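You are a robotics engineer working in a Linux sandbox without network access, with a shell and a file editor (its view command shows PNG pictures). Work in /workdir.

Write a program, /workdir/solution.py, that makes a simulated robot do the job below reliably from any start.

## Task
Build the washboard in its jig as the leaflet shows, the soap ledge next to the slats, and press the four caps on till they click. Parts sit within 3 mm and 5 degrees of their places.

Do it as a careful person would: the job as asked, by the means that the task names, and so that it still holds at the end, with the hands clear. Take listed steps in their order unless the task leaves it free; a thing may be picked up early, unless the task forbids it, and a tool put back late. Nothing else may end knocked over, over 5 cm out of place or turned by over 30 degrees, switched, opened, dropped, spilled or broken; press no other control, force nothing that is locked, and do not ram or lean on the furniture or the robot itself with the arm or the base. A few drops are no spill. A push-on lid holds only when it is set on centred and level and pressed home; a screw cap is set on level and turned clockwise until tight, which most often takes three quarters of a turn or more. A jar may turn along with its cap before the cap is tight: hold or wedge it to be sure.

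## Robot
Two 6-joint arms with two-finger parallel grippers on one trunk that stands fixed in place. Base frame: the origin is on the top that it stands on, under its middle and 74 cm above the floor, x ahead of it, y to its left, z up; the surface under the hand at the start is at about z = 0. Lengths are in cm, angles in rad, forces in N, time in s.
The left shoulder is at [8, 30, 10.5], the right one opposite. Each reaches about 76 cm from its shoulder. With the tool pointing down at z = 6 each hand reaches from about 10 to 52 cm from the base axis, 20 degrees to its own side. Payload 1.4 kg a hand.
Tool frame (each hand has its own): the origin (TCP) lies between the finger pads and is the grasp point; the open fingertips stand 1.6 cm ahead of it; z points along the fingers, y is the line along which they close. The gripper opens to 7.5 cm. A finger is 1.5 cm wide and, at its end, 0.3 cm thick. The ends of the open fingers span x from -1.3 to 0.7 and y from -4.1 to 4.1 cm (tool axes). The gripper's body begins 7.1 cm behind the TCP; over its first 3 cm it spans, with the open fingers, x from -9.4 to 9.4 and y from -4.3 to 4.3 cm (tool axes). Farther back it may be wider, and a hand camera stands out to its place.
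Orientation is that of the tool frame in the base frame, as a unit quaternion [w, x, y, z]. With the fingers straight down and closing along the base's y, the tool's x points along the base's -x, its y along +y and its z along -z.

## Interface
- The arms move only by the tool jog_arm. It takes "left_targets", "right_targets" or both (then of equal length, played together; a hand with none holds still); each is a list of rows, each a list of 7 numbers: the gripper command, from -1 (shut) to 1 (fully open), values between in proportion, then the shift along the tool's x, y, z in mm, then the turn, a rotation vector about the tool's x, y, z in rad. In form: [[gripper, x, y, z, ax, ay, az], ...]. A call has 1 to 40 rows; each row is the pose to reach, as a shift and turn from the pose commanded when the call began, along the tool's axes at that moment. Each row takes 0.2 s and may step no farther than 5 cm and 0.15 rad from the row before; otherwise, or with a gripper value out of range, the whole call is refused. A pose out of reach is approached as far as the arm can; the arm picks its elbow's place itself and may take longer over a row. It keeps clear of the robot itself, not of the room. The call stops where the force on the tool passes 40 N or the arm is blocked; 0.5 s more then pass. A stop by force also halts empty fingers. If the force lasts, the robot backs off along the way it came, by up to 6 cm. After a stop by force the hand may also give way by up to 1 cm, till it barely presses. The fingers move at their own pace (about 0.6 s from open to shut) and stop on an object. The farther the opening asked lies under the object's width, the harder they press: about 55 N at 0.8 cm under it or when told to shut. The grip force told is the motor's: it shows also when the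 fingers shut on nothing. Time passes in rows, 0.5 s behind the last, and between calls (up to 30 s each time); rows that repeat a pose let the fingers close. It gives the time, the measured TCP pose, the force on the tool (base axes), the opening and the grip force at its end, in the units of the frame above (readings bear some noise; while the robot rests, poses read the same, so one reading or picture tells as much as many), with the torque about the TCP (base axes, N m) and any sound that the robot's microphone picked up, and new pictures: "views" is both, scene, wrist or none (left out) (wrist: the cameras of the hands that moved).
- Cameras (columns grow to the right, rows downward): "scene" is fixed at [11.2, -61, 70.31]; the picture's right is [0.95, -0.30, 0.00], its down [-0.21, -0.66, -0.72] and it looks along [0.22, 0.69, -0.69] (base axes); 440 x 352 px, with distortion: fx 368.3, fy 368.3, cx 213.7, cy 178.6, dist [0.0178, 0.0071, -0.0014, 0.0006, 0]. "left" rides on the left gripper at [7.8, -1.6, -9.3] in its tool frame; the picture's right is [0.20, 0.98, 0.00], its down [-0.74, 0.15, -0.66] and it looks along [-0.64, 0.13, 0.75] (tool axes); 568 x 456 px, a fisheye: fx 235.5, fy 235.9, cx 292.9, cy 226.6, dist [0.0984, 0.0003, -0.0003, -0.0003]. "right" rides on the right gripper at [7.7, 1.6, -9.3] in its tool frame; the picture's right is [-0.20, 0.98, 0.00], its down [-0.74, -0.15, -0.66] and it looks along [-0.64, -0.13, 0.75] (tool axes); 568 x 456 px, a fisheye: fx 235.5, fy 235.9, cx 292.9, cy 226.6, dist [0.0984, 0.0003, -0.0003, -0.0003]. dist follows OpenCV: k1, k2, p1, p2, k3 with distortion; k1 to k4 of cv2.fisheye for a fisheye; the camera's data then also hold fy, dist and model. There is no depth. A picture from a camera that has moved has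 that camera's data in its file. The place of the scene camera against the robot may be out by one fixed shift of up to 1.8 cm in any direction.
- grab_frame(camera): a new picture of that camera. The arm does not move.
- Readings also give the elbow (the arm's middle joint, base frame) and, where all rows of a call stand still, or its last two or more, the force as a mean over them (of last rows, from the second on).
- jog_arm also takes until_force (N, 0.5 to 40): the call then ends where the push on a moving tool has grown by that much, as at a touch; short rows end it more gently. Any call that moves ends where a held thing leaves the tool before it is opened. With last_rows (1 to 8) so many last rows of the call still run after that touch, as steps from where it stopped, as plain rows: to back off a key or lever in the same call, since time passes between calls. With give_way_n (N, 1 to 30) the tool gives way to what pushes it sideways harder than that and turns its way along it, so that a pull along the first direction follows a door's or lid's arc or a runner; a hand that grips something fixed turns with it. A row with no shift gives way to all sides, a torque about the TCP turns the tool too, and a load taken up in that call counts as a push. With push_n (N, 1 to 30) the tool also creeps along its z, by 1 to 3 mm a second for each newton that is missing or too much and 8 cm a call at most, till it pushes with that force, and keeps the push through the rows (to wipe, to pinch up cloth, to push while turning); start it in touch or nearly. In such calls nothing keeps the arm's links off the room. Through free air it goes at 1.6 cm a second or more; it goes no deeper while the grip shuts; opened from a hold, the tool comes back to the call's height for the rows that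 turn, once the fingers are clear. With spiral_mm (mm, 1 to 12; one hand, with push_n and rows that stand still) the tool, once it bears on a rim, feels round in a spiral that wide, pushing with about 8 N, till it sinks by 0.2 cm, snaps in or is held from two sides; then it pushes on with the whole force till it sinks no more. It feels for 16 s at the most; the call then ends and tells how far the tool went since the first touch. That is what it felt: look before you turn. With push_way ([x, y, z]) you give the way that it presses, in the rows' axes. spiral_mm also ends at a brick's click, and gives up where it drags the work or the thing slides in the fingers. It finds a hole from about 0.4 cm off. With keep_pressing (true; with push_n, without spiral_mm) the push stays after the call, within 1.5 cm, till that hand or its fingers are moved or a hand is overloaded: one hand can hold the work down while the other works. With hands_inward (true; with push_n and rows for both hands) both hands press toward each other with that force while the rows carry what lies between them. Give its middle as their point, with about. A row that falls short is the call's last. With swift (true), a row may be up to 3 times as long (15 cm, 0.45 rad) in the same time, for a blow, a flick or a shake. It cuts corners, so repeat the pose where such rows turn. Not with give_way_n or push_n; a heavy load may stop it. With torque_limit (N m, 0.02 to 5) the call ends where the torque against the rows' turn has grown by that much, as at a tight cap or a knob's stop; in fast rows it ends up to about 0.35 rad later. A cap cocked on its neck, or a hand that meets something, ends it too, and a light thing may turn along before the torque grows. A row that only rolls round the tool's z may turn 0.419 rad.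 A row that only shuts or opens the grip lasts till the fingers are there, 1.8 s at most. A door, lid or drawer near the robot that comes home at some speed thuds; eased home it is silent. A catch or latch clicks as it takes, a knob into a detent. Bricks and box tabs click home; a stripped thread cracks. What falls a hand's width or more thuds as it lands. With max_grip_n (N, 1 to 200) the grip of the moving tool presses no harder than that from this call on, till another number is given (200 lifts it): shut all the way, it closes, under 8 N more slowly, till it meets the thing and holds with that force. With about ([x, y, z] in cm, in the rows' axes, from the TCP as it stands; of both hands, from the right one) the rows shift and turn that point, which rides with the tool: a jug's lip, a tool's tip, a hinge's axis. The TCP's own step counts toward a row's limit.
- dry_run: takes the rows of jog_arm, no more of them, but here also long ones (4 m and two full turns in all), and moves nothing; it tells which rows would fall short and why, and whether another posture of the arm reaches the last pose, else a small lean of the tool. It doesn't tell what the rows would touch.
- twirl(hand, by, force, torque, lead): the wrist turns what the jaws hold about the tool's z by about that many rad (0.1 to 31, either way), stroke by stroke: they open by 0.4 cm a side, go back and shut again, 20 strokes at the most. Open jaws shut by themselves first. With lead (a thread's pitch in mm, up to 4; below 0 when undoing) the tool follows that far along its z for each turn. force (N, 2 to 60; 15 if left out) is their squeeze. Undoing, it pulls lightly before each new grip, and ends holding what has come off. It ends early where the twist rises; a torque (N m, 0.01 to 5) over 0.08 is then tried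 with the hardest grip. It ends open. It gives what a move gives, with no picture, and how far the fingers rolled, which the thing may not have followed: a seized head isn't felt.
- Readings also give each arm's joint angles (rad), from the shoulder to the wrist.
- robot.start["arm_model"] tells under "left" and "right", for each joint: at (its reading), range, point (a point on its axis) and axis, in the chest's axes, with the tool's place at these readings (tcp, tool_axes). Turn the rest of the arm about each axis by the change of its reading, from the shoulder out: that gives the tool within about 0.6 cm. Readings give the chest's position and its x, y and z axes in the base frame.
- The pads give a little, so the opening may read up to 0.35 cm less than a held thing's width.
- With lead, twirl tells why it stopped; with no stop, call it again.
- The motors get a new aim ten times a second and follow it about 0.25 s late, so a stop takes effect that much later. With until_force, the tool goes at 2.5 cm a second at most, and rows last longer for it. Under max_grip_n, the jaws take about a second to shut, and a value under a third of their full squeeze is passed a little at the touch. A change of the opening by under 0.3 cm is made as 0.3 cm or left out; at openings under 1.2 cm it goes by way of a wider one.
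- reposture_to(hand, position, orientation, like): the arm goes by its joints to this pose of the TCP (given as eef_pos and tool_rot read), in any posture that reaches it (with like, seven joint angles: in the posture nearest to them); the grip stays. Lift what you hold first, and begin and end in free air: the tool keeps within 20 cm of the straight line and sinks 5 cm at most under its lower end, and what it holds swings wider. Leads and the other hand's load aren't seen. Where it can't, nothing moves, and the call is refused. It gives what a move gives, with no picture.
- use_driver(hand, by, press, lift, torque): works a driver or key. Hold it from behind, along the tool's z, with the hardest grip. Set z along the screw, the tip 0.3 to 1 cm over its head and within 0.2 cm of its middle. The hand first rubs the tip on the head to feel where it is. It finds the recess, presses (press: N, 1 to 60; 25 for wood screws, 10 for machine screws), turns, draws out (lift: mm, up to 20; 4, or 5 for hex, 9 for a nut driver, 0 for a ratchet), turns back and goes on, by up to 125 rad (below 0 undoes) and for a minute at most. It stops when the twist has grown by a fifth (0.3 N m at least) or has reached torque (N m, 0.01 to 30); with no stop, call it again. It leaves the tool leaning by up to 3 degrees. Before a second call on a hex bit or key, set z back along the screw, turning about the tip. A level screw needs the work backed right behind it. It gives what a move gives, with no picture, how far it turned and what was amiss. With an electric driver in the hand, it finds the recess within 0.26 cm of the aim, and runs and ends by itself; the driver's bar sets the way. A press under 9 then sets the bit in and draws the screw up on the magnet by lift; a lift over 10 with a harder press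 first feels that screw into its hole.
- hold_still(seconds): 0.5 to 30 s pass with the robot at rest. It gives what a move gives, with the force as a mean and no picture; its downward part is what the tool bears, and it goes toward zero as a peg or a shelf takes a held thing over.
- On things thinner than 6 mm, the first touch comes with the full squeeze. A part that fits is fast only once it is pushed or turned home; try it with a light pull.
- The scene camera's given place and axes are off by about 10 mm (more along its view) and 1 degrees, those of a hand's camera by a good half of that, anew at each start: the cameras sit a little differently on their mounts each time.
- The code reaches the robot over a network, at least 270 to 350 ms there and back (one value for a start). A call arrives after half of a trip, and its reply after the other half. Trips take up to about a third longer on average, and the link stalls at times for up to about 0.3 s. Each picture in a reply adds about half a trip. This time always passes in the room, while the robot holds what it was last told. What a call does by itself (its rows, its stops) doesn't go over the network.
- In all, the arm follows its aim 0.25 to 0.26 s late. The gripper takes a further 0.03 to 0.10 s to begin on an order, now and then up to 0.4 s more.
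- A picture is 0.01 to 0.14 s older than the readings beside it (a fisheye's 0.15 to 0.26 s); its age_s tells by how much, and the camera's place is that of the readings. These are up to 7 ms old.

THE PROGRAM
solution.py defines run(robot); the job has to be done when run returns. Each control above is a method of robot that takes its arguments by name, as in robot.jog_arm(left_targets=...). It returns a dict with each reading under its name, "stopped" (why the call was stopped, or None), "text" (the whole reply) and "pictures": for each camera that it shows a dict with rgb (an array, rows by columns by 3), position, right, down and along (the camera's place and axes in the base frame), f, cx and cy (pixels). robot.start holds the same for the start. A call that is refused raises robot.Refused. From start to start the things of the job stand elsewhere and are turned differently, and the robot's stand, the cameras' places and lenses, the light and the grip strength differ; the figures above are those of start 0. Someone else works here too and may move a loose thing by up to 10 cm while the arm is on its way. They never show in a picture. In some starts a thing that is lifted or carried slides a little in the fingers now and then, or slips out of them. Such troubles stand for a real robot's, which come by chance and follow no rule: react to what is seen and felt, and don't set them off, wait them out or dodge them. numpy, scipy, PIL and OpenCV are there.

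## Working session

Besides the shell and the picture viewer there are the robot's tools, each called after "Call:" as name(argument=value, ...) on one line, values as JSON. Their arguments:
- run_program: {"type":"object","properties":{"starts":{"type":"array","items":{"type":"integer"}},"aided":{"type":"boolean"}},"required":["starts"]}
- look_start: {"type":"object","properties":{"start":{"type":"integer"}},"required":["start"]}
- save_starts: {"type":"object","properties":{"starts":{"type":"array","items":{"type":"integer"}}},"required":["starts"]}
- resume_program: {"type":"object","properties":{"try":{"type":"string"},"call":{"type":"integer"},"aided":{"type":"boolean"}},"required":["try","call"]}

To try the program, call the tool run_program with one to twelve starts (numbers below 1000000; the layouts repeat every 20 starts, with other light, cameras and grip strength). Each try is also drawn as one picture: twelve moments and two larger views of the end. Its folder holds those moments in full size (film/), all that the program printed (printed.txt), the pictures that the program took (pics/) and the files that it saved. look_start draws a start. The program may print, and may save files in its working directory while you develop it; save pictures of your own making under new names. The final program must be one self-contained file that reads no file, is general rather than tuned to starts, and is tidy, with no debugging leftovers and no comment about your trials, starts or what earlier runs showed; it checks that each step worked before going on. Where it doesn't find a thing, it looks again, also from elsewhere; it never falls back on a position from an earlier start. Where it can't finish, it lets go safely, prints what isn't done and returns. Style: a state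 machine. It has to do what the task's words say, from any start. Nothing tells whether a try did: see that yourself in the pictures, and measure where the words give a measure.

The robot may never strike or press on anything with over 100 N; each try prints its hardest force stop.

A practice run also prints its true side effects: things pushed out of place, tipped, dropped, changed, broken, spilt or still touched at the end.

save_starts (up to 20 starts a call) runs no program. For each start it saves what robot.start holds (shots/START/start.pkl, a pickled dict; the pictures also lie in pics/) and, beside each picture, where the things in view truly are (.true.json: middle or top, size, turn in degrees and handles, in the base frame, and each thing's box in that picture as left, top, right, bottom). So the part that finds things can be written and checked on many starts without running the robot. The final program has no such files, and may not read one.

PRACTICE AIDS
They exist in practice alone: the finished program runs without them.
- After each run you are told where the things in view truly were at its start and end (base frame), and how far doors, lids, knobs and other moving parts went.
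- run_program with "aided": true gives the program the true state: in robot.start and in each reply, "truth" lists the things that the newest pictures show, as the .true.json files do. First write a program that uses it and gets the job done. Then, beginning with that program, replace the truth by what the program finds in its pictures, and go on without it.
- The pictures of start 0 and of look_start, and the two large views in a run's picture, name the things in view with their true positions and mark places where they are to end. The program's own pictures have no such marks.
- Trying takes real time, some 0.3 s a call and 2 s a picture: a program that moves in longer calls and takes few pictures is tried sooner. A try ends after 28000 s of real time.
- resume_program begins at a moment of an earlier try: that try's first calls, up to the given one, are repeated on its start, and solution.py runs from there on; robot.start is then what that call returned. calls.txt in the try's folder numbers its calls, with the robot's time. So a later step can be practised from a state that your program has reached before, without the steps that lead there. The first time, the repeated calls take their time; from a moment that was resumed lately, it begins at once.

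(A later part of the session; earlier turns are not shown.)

```bash
cd /workdir; cat > kin.py <<'E'
import numpy as np, pickle
from scipy.spatial.transform import Rotation as Rot
def rot(q): return Rot.from_quat([q[1],q[2],q[3],q[0]]).as_matrix()
DOWN=np.diag([-1.,1.,-1.])
def rv(v): return Rot.from_rotvec(v).as_matrix()
def Rz(d): return rv([0,0,np.radians(d)])
def Ry(d): return rv([0,np.radians(d),0])
def Rx(d): return rv([np.radians(d),0,0])
class Chain:
    def __init__(s,m,chest):
        k=[0,1,3,4,5,6]
        s.at=np.array(m['at'])[k]; s.rng=np.array(m['range'])[k]
        s.pt=np.array(m['point'])[k]+chest; s.ax=np.array(m['axis'])[k]; s.ax/=np.linalg.norm(s.ax,axis=1)[:,None]
        s.tcp=np.array(m['tcp'])+chest; s.R=Rot.from_matrix(np.array(m['tool_axes']).T).as_matrix()
    def fk(s,q,jac=False):
        R=np.eye(3);t=np.zeros(3);A=[];P=[]
        for i in range(6):
            A.append(R@s.ax[i]);P.append(R@s.pt[i]+t)
            Ri=rv(s.ax[i]*(q[i]-s.at[i]))
            t=t+R@(s.pt[i]-Ri@s.pt[i]);R=R@Ri
        p=R@s.tcp+t;Rt=R@s.R
        if jac:
            A=np.array(A);P=np.array(P)
            return p,Rt,np.vstack([np.cross(A,p-P).T,A.T]),P
        return p,Rt
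    def ik(s,p,R,q=None):
        q=s.at.copy() if q is None else np.array(q,float)
        for it in range(60):
            p0,R0,J,_=s.fk(q,True)
            e=np.r_[p-p0,20*Rot.from_matrix(R@R0.T).as_rotvec()]
            if np.abs(e).max()<1e-3: break
            J=J.copy();J[3:]*=20
            dq=np.linalg.solve(J.T@J+0.5*np.eye(6),J.T@e)
            q+=dq*min(1,0.4/np.abs(dq).max())
        return q,np.linalg.norm(e),np.minimum(q-s.rng[:,0],s.rng[:,1]-q)
if __name__=='__main__':
    s=pickle.load(open('shots/0/start.pkl','rb'))
    C={h:Chain(s['arm_model'][h],np.array(s['chest position'])) for h in('left','right')}
    L=pickle.load(open('runs/003_start1/log.pkl','rb'))
    for r in L[::2]:
        for h in C:
            p,R=C[h].fk(np.array(r[h+'_joint angles'])[[0,1,3,4,5,6]])
            print(h,np.round(p-r[h+'_eef_pos'],2),np.round(np.degrees(Rot.from_matrix(R@rot(r[h+'_tool_rot']).T).as_rotvec()),2))
    c=C['left']
    for pitch in (0,5,10,20,30):
      out=[]
      for rad in (10,15,20,25,30,35,40,45,50,55,60):
        zs=[z for z in np.arange(0,40,0.5) if (lambda a:a[1]<0.01 and a[2].min()>0)(c.ik(np.array([6+rad,30,z]),Ry(-pitch)@DOWN))]
        out.append((rad,(float(min(zs)),float(max(zs))) if zs else None))
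      print(pitch,out)
E
python3 kin.py
```

```text
left [-0.    0.01  0.  ] [ 0.02  0.08 -0.  ]
right [-0.01 -0.03 -0.02] [ 0.    0.08 -0.01]
left [ 0.   -0.01  0.02] [-0.07 -0.03 -0.06]
right [-0.02  0.02  0.01] [ 0.02 -0.06 -0.01]
left [ 0.01 -0.   -0.02] [-0.03 -0.1   0.04]
right [-0.03  0.02  0.01] [ 0.02 -0.06 -0.01]
left [ 0.   -0.01 -0.  ] [-0.02  0.02 -0.03]
right [-0.02  0.01 -0.04] [ 0.09  0.03 -0.01]
left [ 0.01 -0.07  0.04] [-0.04 -0.14 -0.06]
right [-0.03 -0.   -0.04] [ 0.09  0.03 -0.01]
left [-0.02 -0.02  0.01] [ 0.07  0.07 -0.06]
right [-0.04 -0.   -0.04] [ 0.09  0.03 -0.01]
left [ 0.02 -0.04 -0.04] [-0.03  0.12 -0.01]
right [-0.    0.01  0.03] [ 0.02 -0.02 -0.  ]
left [0.03 0.02 0.03] [-0.05  0.01 -0.01]
right [-0.01 -0.01 -0.02] [-0.07  0.11 -0.02]
0 [(10, (0.0, 14.5)), (15, (0.0, 17.0)), (20, (0.0, 17.5)), (25, (0.0, 17.5)), (30, (0.0, 16.5)), (35, (0.0, 14.5)), (40, (0.0, 11.0)), (45, (0.0, 5.0)), (50, None), (55, None), (60, None)]
5 [(10, (0.0, 15.5)), (15, (0.0, 18.0)), (20, (0.0, 19.5)), (25, (0.0, 19.5)), (30, (0.0, 19.0)), (35, (0.0, 17.0)), (40, (0.0, 14.0)), (45, (0.0, 9.0)), (50, None), (55, None), (60, None)]
10 [(10, (0.0, 16.5)), (15, (0.0, 19.5)), (20, (0.0, 21.0)), (25, (0.0, 21.5)), (30, (0.0, 21.0)), (35, (0.0, 19.5)), (40, (0.0, 17.0)), (45, (0.0, 12.5)), (50, (0.0, 4.5)), (55, None), (60, None)]
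20 [(10, (0.0, 19.0)), (15, (0.0, 22.5)), (20, (0.0, 25.0)), (25, (0.0, 25.5)), (30, (0.0, 25.5)), (35, (0.0, 25.0)), (40, (0.0, 22.5)), (45, (0.0, 19.0)), (50, (0.0, 13.5)), (55, (0.0, 2.5)), (60, None)]
30 [(10, (0.0, 22.5)), (15, (0.0, 26.5)), (20, (0.0, 29.0)), (25, (0.0, 30.0)), (30, (0.0, 30.5)), (35, (0.0, 30.0)), (40, (0.0, 28.0)), (45, (0.0, 25.0)), (50, (0.0, 20.0)), (55, (0.0, 13.0)), (60, (0.0, 1.0))]
```

```bash
cd /workdir; cat > devlib.py <<'E'
import numpy as np, pickle, os, sys
from scipy.spatial.transform import Rotation as Rot
class Dev:
    def __init__(s,robot):
        s.robot=robot; s.r=robot.start; s.log=[]
        s.C={h:Chain(robot.start['arm_model'][h],np.array(robot.start['chest position'])) for h in('left','right')}
        s.cmd={h:s.pose(h) for h in s.C}; s.g={h:1. for h in s.C}
        s.log.append(dict(robot.start,cmd=dict(s.cmd)))
    def pose(s,h): return np.array(s.r[h+'_eef_pos']),rot(s.r[h+'_tool_rot'])
    def go(s,h,p,R,g=None,views='wrist',step=30,hold=1,tag=None,**kw):
        p=np.array(p,float)
        q,e,m=s.C[h].ik(p,R)
        if e>0.01 or m.min()<0: print('UNREACHABLE',h,p,m.round(2)); return None
        if g is not None: s.g[h]=g
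        p0,R0=s.cmd[h]
        d=R0.T@(p-p0)*10; w=Rot.from_matrix(R0.T@R).as_rotvec()
        n=int(max(1,np.ceil(np.linalg.norm(d)/step),np.ceil(np.linalg.norm(w)/0.12)))
        rows=[[s.g[h],*(d*(i+1)/n),*(w*(i+1)/n)] for i in range(n)]
        rows+= [rows[-1]]*hold
        rows=[[float(v) for v in x] for x in rows]
        r=s.robot.jog_arm(**{h+'_targets':rows},views=views,**kw)
        s.r=r; s.cmd[h]=(p,R)
        pm,Rm=s.pose(h)
        ex=[l for l in r['text'].split('\n') if not l.startswith(('left_','right_','chest','t:')) and 'joints allow' not in l]
        print(len(s.log),h,p.round(2),'err',(pm-p).round(2),np.degrees(Rot.from_matrix(Rm@R.T).as_rotvec()).round(1),'F',r[h+'_contact_force'],'w',r[h+'_width'],r['stopped'] or '',ex or '')
        s.log.append(dict(r,cmd=dict(s.cmd),tag=tag,hand=h))
        return r
    def save(s): pickle.dump(s.log,open('log.pkl','wb'))
def radial(h,p,pitch,yaw=0):
    a=np.degrees(np.arctan2(p[1]-(30 if h=='left' else -30),p[0]-6))
    return Rz(a)@Ry(-pitch)@Rz(yaw-a)@DOWN
E
cat > mk.sh <<'E'
#!/bin/bash
( sed '/^if __name__/,$d' kin.py; cat devlib.py; cat $1 ) > solution.py
E
chmod +x mk.sh
cat > e1.py <<'E'
def run(robot):
    print(os.getcwd(), os.path.exists('/workdir/kin.py'))
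    D=Dev(robot)
    def g(h,p,pitch,yaw=0,**k): return D.go(h,p,radial(h,p,pitch,yaw),**k)
    D.go('left',[40,20,18],Ry(-20)@DOWN)
    for y in (6,-4,-14):
        D.go('left',[45,y,22],Ry(-50)@DOWN)
        D.go('left',[52,y,24],Ry(-55)@DOWN)
    D.go('left',[45,-5,18],Ry(-50)@DOWN)
    for p,pi,yaw in [([36,-5,14],30,0),([30,-5,10],10,0),([30,0,6],10,0),([30,0,6],10,-40),([30,-14,7],25,-30),([45,0,8],20,0),([45,0,8],20,-60),([40,-3,10],20,-100),([36,2,12],10,-90),
        ([36,14,12],5,0),([36,14,12],5,-90),([28,14,8],0,-90),([36,14,8],0,-90),([46,14,8],10,-90),([46,14,8],25,-90),([36,14,8],30,-90),([26,14,8],30,-90),
        ([28,16,8],0,0),([36,16,8],0,0),([46,16,8],10,0),([36,22,8],0,70),([28,24,8],0,70),([46,24,8],5,70),([36,40,12],0,0)]:
        g('left',p,pi,yaw)
    for p,pi,yaw in [([30,-45,12],0,0),([36,-35,12],0,0),([26,-30,8],0,0),([36,-30,8],0,0),([48,-30,8],10,0),([44,-30,8],30,0),([48,-36,7],10,80),([38,-36,7],0,80),([28,-36,7],0,80),([30,-36,7],0,-80),([38,-28,7],0,-80),([48,-28,7],10,-80),([46,-42,5],5,0),([47,-49,4],15,0),([34,-42,5],0,0),([30,-42,12],0,0),([32,-8,10],10,0),([32,-8,10],10,90),([42,-8,10],20,90)]:
        g('right',p,pi,yaw)
    D.save()
E
./mk.sh e1.py
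```

```text
(no output)
```

Call:
run_program(starts=[1], aided=true)

```text
start 1: the program ran to its end; ended at 119 s after 48 calls; force stops 0; side effects: none; picture: runs/005_start1/film.png
truly, at the start (base frame, cm): notched stile middle [36.2, 20.9, 3.3], turned -93.0 degrees; cover strip middle [36.5, 26.0, 2.1], turned -93.0 degrees; notched stile middle [35.6, 10.5, 3.3], turned -93.0 degrees; cover strip middle [35.9, 15.7, 2.1], turned -93.0 degrees; ribbed slat middle [25.5, -28.9, 2.4], turned -93.0 degrees; ribbed slat middle [29.9, -29.1, 2.4], turned -93.0 degrees; ribbed slat middle [34.3, -29.4, 2.4], turned -93.0 degrees; ribbed slat middle [38.7, -29.6, 2.4], turned -93.0 degrees; ribbed slat middle [43.1, -29.8, 2.4], turned -93.0 degrees; name board middle [49.4, -30.2, 2.4], turned -93.0 degrees; stud cap middle [26.5, -41.8, 1.6], turned 87.0 degrees; stud cap middle [31.5, -42.0, 1.6], turned 87.0 degrees; stud cap middle [35.5, -41.2, 1.6], turned -38.0 degrees; stud cap middle [44.3, -49.6, 0.9], turned 143.0 degrees; stile board middle [36.1, 18.3, 0.8], turned -93.0 degrees; teal t-shirt middle [32.2, -69.9, 3.5], its own corners (two of the hem, then the upper outer ends) [[34.7, -75.9, 0.1], [29.9, -70.8, 0.1], [33.3, -59.3, 0.1], [36.1, -67.5, 0.1]], the middle of its top edge [34.3, -68.3, 7.7], 17% lying open
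truly, at the end (base frame, cm): notched stile middle [36.2, 20.9, 3.3], turned -93.0 degrees; cover strip middle [36.5, 26.0, 2.1], turned -93.0 degrees; notched stile middle [35.6, 10.5, 3.3], turned -93.0 degrees; cover strip middle [35.9, 15.7, 2.1], turned -93.0 degrees; ribbed slat middle [25.5, -28.9, 2.4], turned -93.0 degrees; ribbed slat middle [29.9, -29.1, 2.4], turned -93.0 degrees; ribbed slat middle [34.3, -29.4, 2.4], turned -93.0 degrees; ribbed slat middle [38.7, -29.6, 2.4], turned -93.0 degrees; ribbed slat middle [43.1, -29.8, 2.4], turned -93.0 degrees; name board middle [49.4, -30.2, 2.4], turned -93.0 degrees; stud cap middle [31.5, -42.0, 1.6], turned 87.0 degrees; stud cap middle [35.5, -41.2, 1.6], turned -38.0 degrees; stud cap middle [44.3, -49.6, 0.9], turned 143.0 degrees; washboard jig middle [38.5, -7.0, 1.3], turned -90.0 degrees; washboard leaflet middle [65.2, -9.3, 13.3], turned -90.0 degrees; stile board middle [36.1, 18.3, 0.8], turned -93.0 degrees
.] err [ 0.23 -0.09  0.09] [-0.1 -0.2  0. ] F [0.9, -0.2, 2.2] w 7.49  
23 left [28. 16.  8.] err [ 0.04  0.06 -0.01] [ 0.3 -0.3 -0.3] F [-1.5, 1.5, -0.5] w 7.49  
24 left [36. 16.  8.] err [-0.01 -0.02 -0.01] [ 0.5 -0.3  0.1] F [-2.5, 1.5, -2.6] w 7.49  
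25 left [46. 16.  8.] err [-0.03  0.15  0.01] [ 0.3 -0.2  0. ] F [-2.8, 1.6, -1.7] w 7.49  
26 left [36. 22.  8.] err [ 0.07  0.1  -0.07] [ 0.2  0.3 -0.2] F [1.6, -0.6, 0.3] w 7.49  
27 left [28. 24.  8.] err [0.21 0.15 0.07] [0.2 0.3 0.2] F [1.9, -1.7, 0.8] w 7.49  
28 left [46. 24.  8.] err [-0.02  0.06  0.24] [-0.  -0.2  0.3] F [-3.4, 0.3, -1.1] w 7.49  
29 left [36. 40. 12.] err [ 0.19 -0.16 -0.12] [-0.2  0.1  0.1] F [-0.2, 0.3, -0.8] w 7.49  
30 right [ 30. -45.  12.] err [-0.04 -0.01 -0.07] [ 0.  -0.2  0.1] F [-2.5, 1.1, -1.0] w 7.49  
31 right [ 36. -35.  12.] err [0.11 0.03 0.05] [ 0.5 -0.3  0.1] F [-2.1, 0.2, -1.0] w 7.49  
32 right [ 26. -30.   8.] err [ 0.    0.1  -0.05] [0.5 0.6 0.1] F [3.2, -1.5, 1.1] w 7.49  
33 right [ 36. -30.   8.] err [-0.01  0.11  0.11] [ 0.3 -0.5  0.1] F [-3.0, -0.7, -0.6] w 7.49  
34 right [ 48. -30.   8.] err [-0.12  0.08  0.14] [ 0.2 -0.4  0. ] F [-3.2, 0.0, -1.2] w 7.49  
35 right [ 44. -30.   8.] err [ 0.02 -0.04 -0.13] [ 0.1  0.3 -0.1] F [1.9, -1.0, 0.8] w 7.49  
36 right [ 48. -36.   7.] err [-0.04  0.19  0.04] [ 0.1 -0.2  0.1] F [-4.4, -0.5, -1.1] w 7.49  
37 right [ 38. -36.   7.] err [ 0.24  0.02 -0.13] [-0.2  0.1 -0.1] F [4.4, 0.3, 1.3] w 7.49  
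38 right [ 28. -36.   7.] err [0.02 0.02 0.03] [-0.1  0.3 -0.1] F [1.2, 0.4, 0.0] w 7.49  
39 right [ 30. -36.   7.] err [ 0.12  0.05 -0.01] [-0.1  0.1  0.6] F [1.8, -0.4, 0.1] w 7.49  
40 right [ 38. -28.   7.] err [ 0.08 -0.05  0.04] [ 0.  -0.5  0.1] F [-2.6, -0.3, -1.4] w 7.49  
41 right [ 48. -28.   7.] err [-0.14 -0.09  0.13] [-0.2 -0.   0.2] F [-2.9, -0.3, -0.8] w 7.49  
42 right [ 46. -42.   5.] err [0.04 0.29 0.21] [ 0.1 -0.3 -0.2] F [7.2, -1.0, 2.2] w 7.49  
43 right [ 47. -49.   4.] err [-0.06  0.28 -0.22] [ 0.1  0.3 -0. ] F [3.4, -0.3, 0.8] w 7.49  
44 right [ 34. -42.   5.] err [ 0.13 -0.18 -0.21] [-0.2  0.3  0.2] F [2.7, -0.7, 1.1] w 7.49  
45 right [ 30. -42.  12.] err [-0.05 -0.01 -0.25] [-0.1  0.5  0.1] F [-0.1, 0.0, -0.8] w 7.49  
46 right [32. -8. 10.] err [-0.19 -0.17  0.  ] [-0.1  0.2 -0. ] F [-0.6, 0.0, 1.0] w 7.49  
47 right [32. -8. 10.] err [ 0.06  0.11 -0.07] [ 0.1  0.2 -0.6] F [2.2, 2.0, 0.6] w 7.49  
48 right [42. -8. 10.] err [-0.17  0.    0.1 ] [0.1 0.  0.1] F [-1.6, -2.1, -0.6] w 7.49
```

```bash
cd /workdir; head -26 runs/005_start1/printed.txt; cat > viewlib.py <<'E'
import pickle, numpy as np, cv2
from PIL import Image
def load(run): return pickle.load(open(f'runs/{run}/log.pkl','rb'))
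def pic(r):
    P=r['pictures']; return P[r.get('hand','left')]
def sheet(ims,cols,out,scale=1,labels=None):
    ims=[cv2.resize(np.ascontiguousarray(i),None,fx=scale,fy=scale,interpolation=cv2.INTER_CUBIC if scale>1 else cv2.INTER_AREA) for i in ims]
    h=max(i.shape[0] for i in ims);w=max(i.shape[1] for i in ims)
    M=np.zeros((h*((len(ims)+cols-1)//cols),w*cols,3),np.uint8)
    for k,i in enumerate(ims):
        if labels is not None: cv2.putText(i,str(labels[k]),(3,16),0,0.55,(255,0,255),2)
        M[(k//cols)*h:(k//cols)*h+i.shape[0],(k%cols)*w:(k%cols)*w+i.shape[1]]=i
    Image.fromarray(M).save(out)
E
python3 - <<'E'
from viewlib import *
L=load('005_start1')
sheet([pic(L[i])['rgb'][::-1,::-1] for i in (3,5,7,4)],2,'v/a.png',1.5,labels=(3,5,7,4))
E
```

```text
/workdir/runs/005_start1 True
1 left [40. 20. 18.] err [ 0.08  0.09 -0.16] [-0.   0.5  0.1] F [5.6, -2.4, 3.5] w 7.49  
2 left [45.  6. 22.] err [-0.1   0.15 -0.13] [ 0.3  0.7 -0.1] F [-0.9, 2.1, -1.2] w 7.49  
3 left [52.  6. 24.] err [-0.16  0.14 -0.05] [-0.2  0.2  0. ] F [-2.9, 1.7, -1.7] w 7.49  
4 left [45. -4. 22.] err [-0.12  0.01  0.16] [-0.3 -0.2 -0.4] F [-5.4, 8.0, -6.1] w 7.49  
UNREACHABLE left [52. -4. 24.] [2.25 1.2  0.33 0.42 0.93 1.55]
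UNREACHABLE left [ 45. -14.  22.] [2.03 1.18 0.38 0.32 0.84 1.31]
UNREACHABLE left [ 52. -14.  24.] [2.12 1.01 0.09 0.35 0.84 1.47]
5 left [45. -5. 18.] err [ 0.09  0.03 -0.47] [ 0.3  0.5 -0.4] F [1.4, -1.6, 0.5] w 7.49  
6 left [36. -5. 14.] err [-0.14 -0.07 -0.34] [ 0.6  0.1 -0.3] F [1.8, -2.1, 2.3] w 7.49  
7 left [30. -5. 10.] err [0.   0.23 0.1 ] [-0.2  0.1 -0.3] F [-2.0, 2.7, -0.8] w 7.49  
8 left [30.  0.  6.] err [-0.06 -0.04 -0.17] [0.1 0.3 0.1] F [-2.4, 1.9, -1.3] w 7.49  
9 left [30.  0.  6.] err [0.07 0.1  0.04] [-0.2  0.1  0.3] F [-1.0, 0.8, 0.0] w 7.49  
10 left [ 30. -14.   7.] err [-0.21  0.16  0.1 ] [ 0.1 -0.  -0.1] F [3.6, -5.4, 1.3] w 7.49  
11 left [45.  0.  8.] err [-0.02  0.02  0.15] [-0.2 -0.3 -0.3] F [-4.8, 1.8, -2.1] w 7.49  
12 left [45.  0.  8.] err [ 0.    0.13 -0.41] [0.1 0.9 0.7] F [-3.8, 2.3, -1.2] w 7.49  
13 left [40. -3. 10.] err [ 0.03  0.05 -0.29] [0.2 0.4 0.4] F [2.9, -2.1, 1.1] w 7.49  
14 left [36.  2. 12.] err [ 0.   -0.01 -0.29] [ 0.4  0.2 -0.4] F [0.7, -1.5, -0.7] w 7.49  
15 left [36. 14. 12.] err [ 0.05 -0.16 -0.11] [ 0.3  0.2 -0.2] F [1.5, -0.7, 0.7] w 7.49  
16 left [36. 14. 12.] err [-0.04  0.05 -0.09] [0.1 0.3 0.4] F [1.8, -1.1, 0.2] w 7.49  
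17 left [28. 14.  8.] err [-0.02 -0.01  0.15] [ 0.4  0.2 -0.2] F [2.8, -1.6, 2.1] w 7.49  
18 left [36. 14.  8.] err [-0.11  0.01  0.1 ] [ 0.1 -0.4 -0.1] F [-2.5, 1.2, -1.1] w 7.49  
19 left [46. 14.  8.] err [-0.03 -0.16  0.  ] [-0.   0.2  0.1] F [-3.7, 1.3, -1.6] w 7.49  
20 left [46. 14.  8.] err [ 0.09 -0.01 -0.26] [0.2 0.6 0.3] F [2.0, -1.9, 0.6] w 7.49  
21 left [36. 14.  8.] err [ 0.11 -0.06 -0.06] [ 0.1  0.1 -0.2] F [1.7, -0.5, 0.7] w 7.49  
22 left [26. 14.  8.] err [ 0.23 -0.09  0.09] [-0.1 -0.2  0. ] F [0.9, -0.2, 2.2] w 7.49  
```

View /workdir/v/a.png

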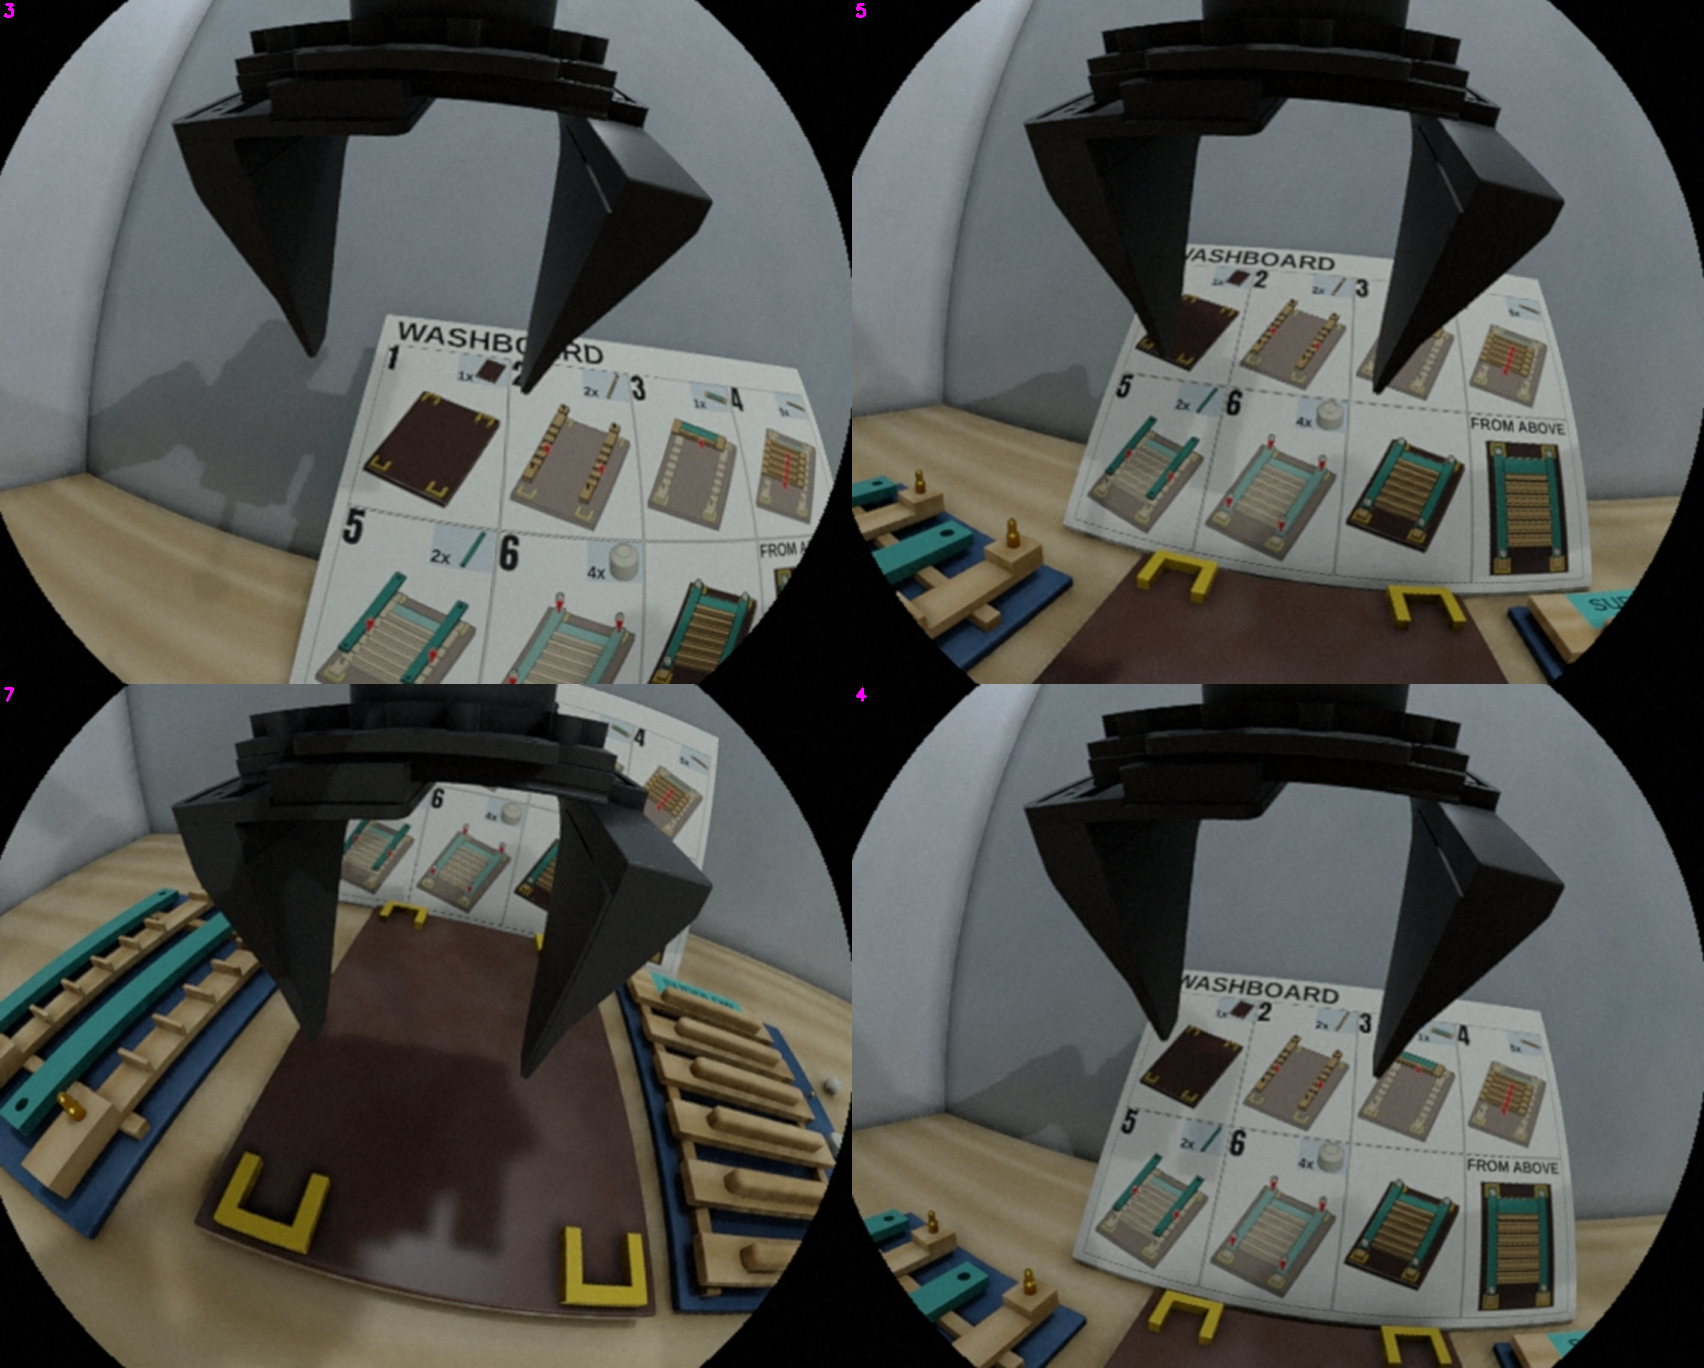

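```bash
cd /workdir; python3 - <<'E'
from viewlib import *
L=load('005_start1')
I=(20,21,22,19)
sheet([pic(L[i])['rgb'][::-1,::-1] for i in I],2,'v/a.png',1.5,labels=I)
I=(35,36,41,43)
sheet([pic(L[i])['rgb'][::-1,::-1] for i in I],2,'v/b.png',1.5,labels=I)
E
```

```text
(no output)
```

View /workdir/v/a.png

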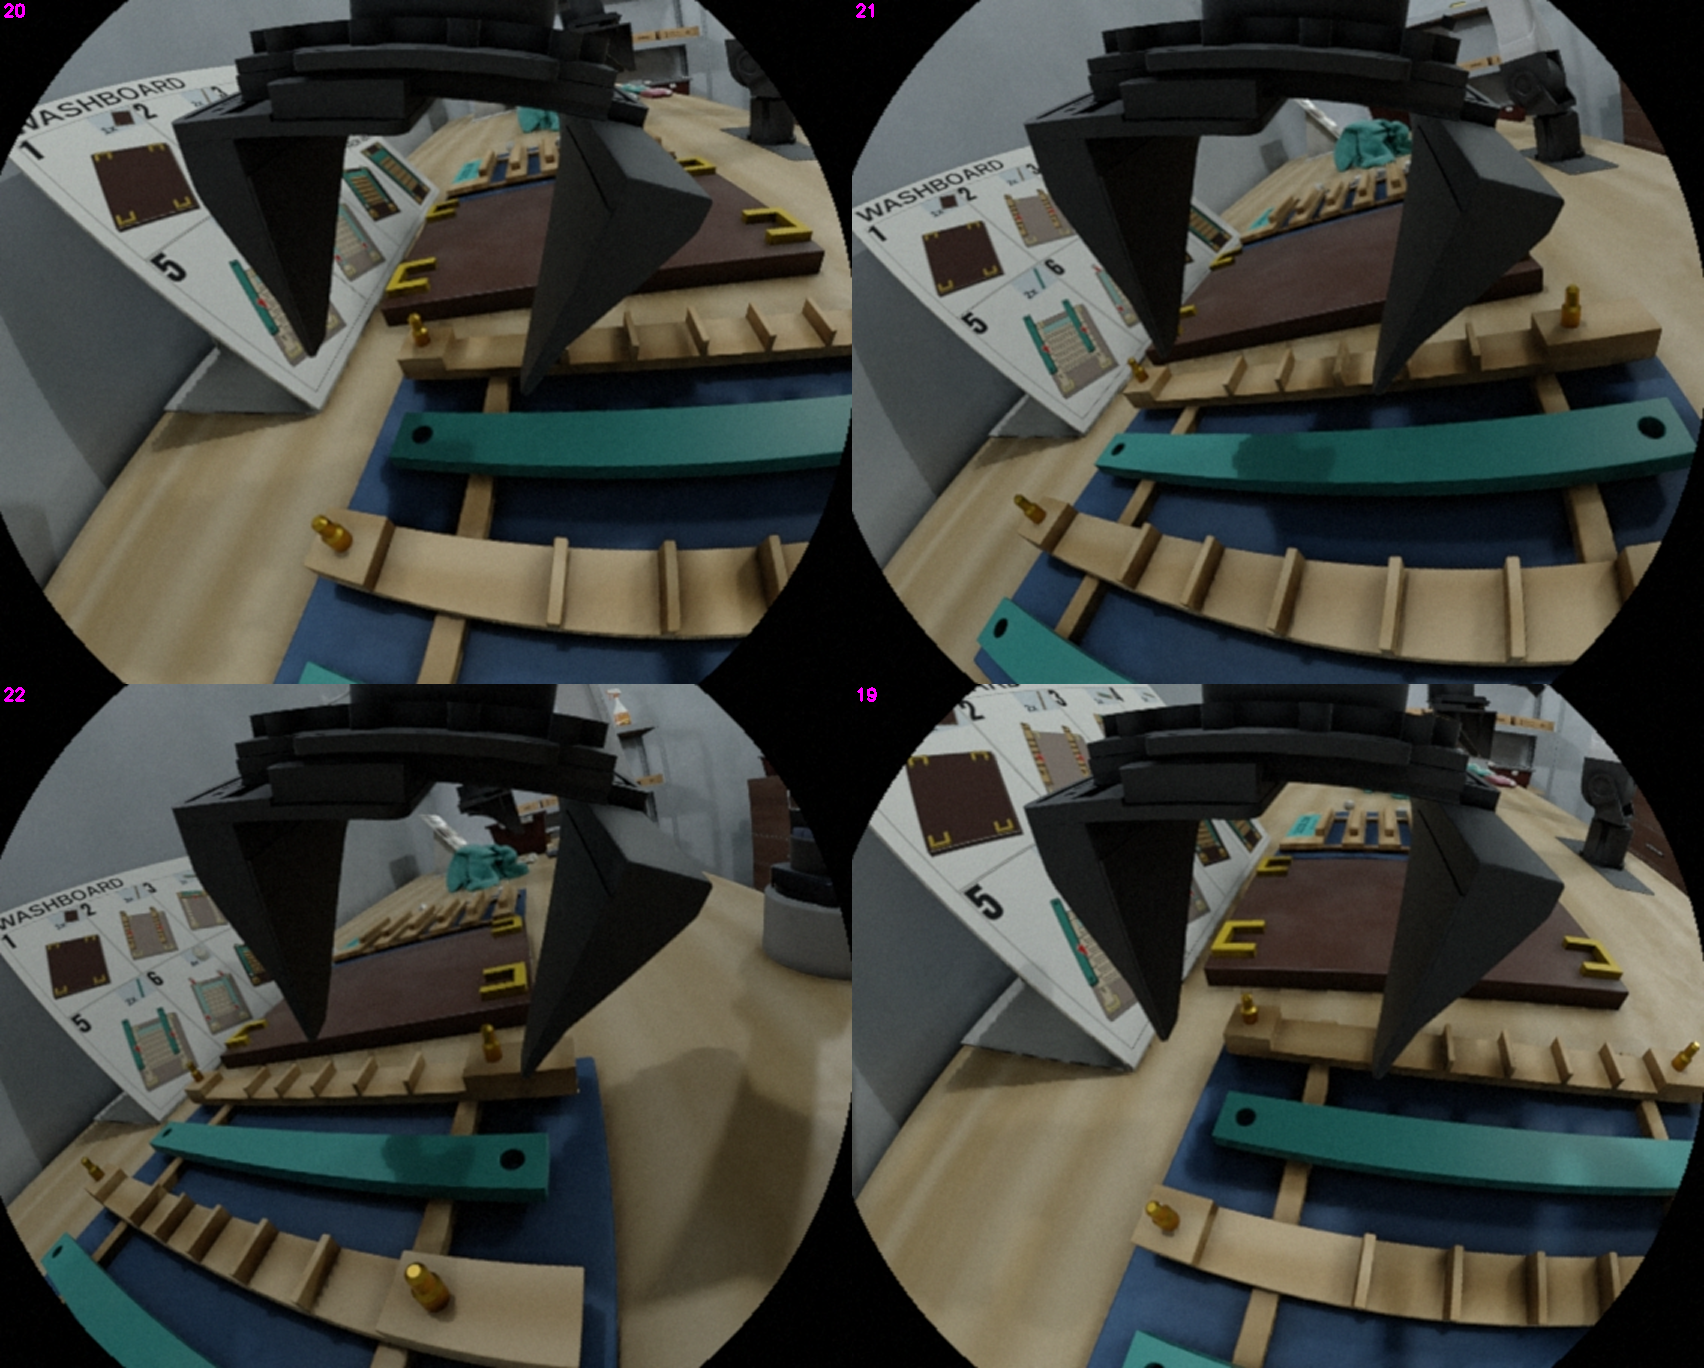

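View /workdir/v/b.png

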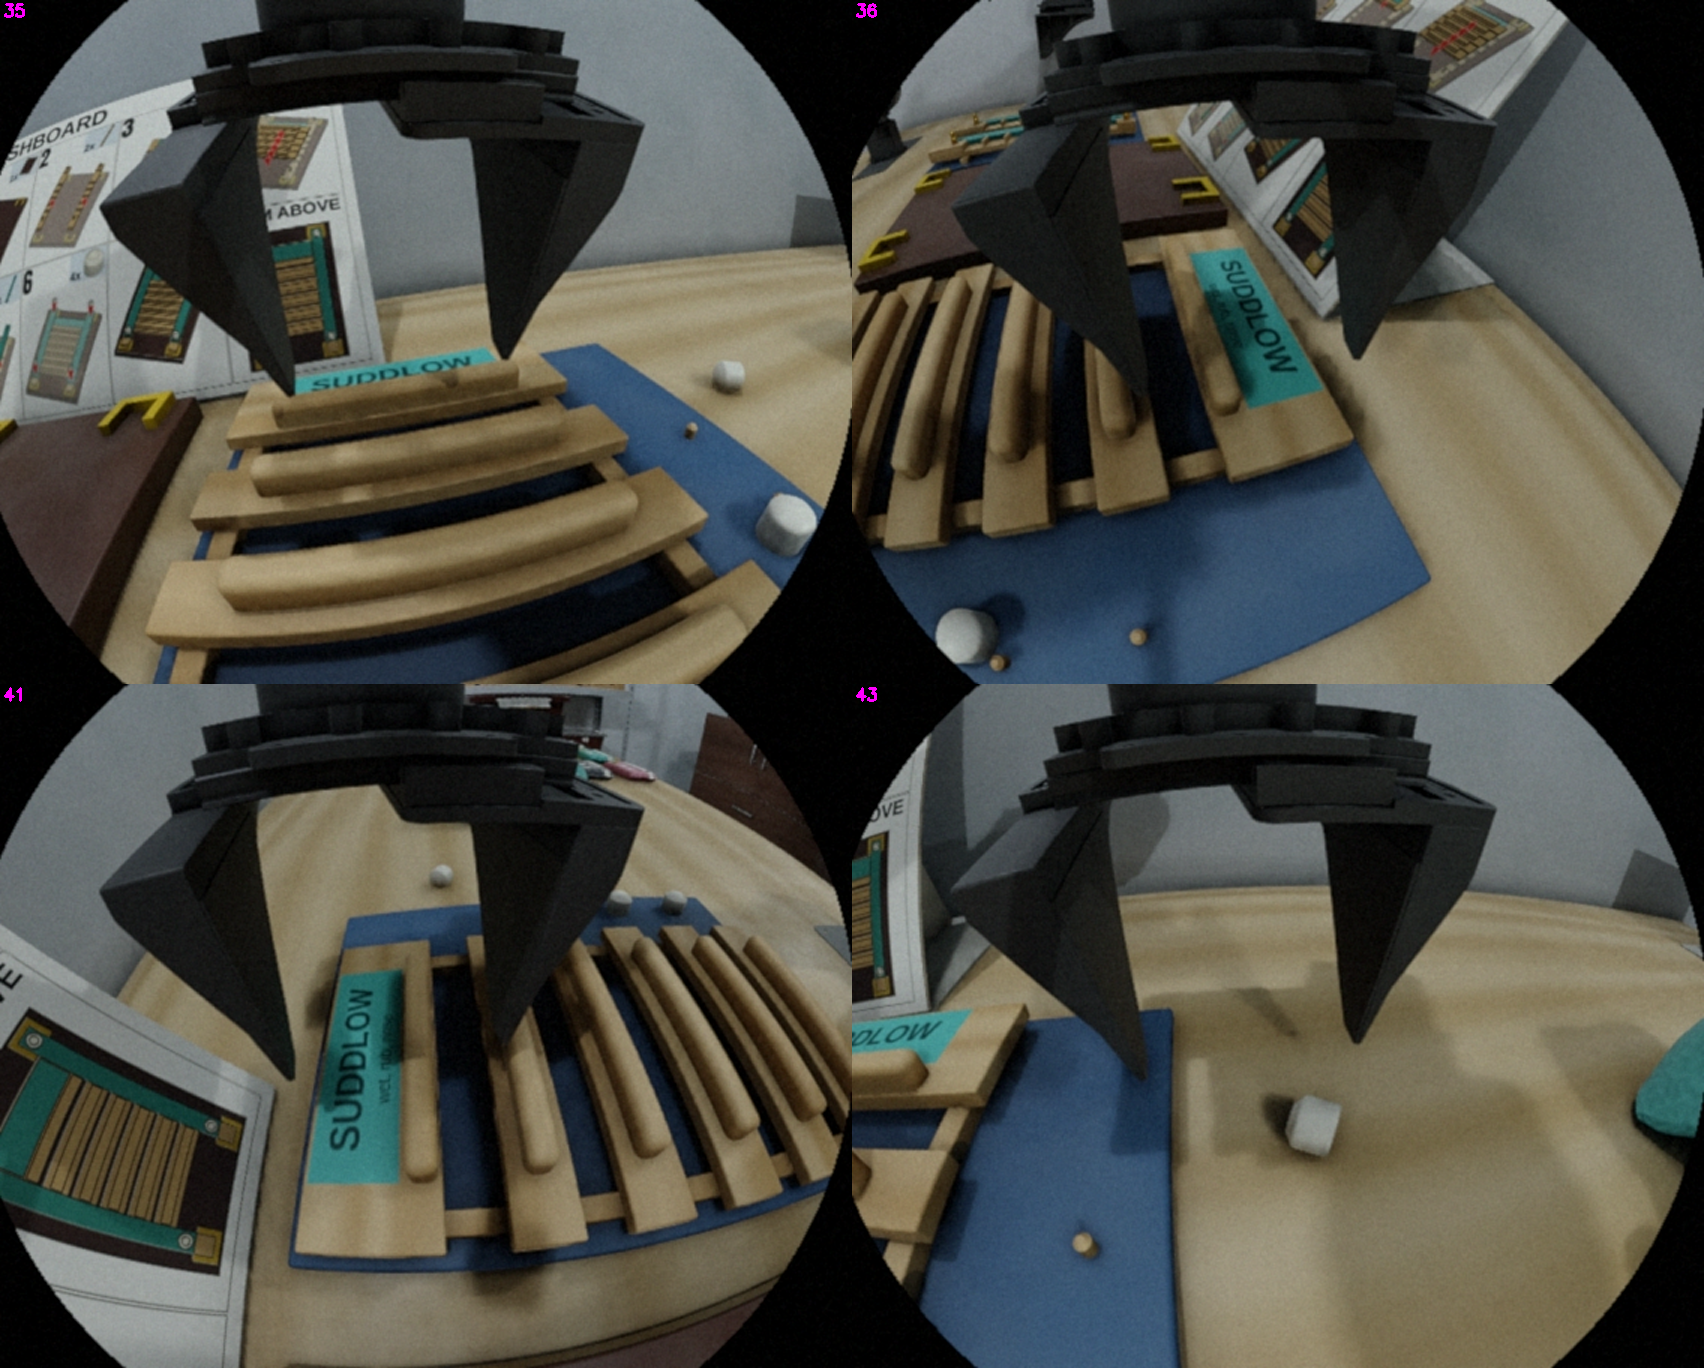

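```bash
cd /workdir; python3 - <<'E'
from viewlib import *
S=lambda i,c: pickle.load(open(f'shots/{i}/start.pkl','rb'))['pictures'][c]['rgb']
ims=[S(2,'left')[::-1,::-1],S(10,'left')[::-1,::-1],S(16,'left')[::-1,::-1],cv2.resize(S(22,'scene')[50:278,:284],None,fx=2,fy=2,interpolation=cv2.INTER_CUBIC),S(17,'right')[::-1,::-1],S(19,'right')[::-1,::-1]]
sheet(ims,3,'v/a.png',1,labels=(2,10,16,22,17,19))
E
```

```text
(no output)
```

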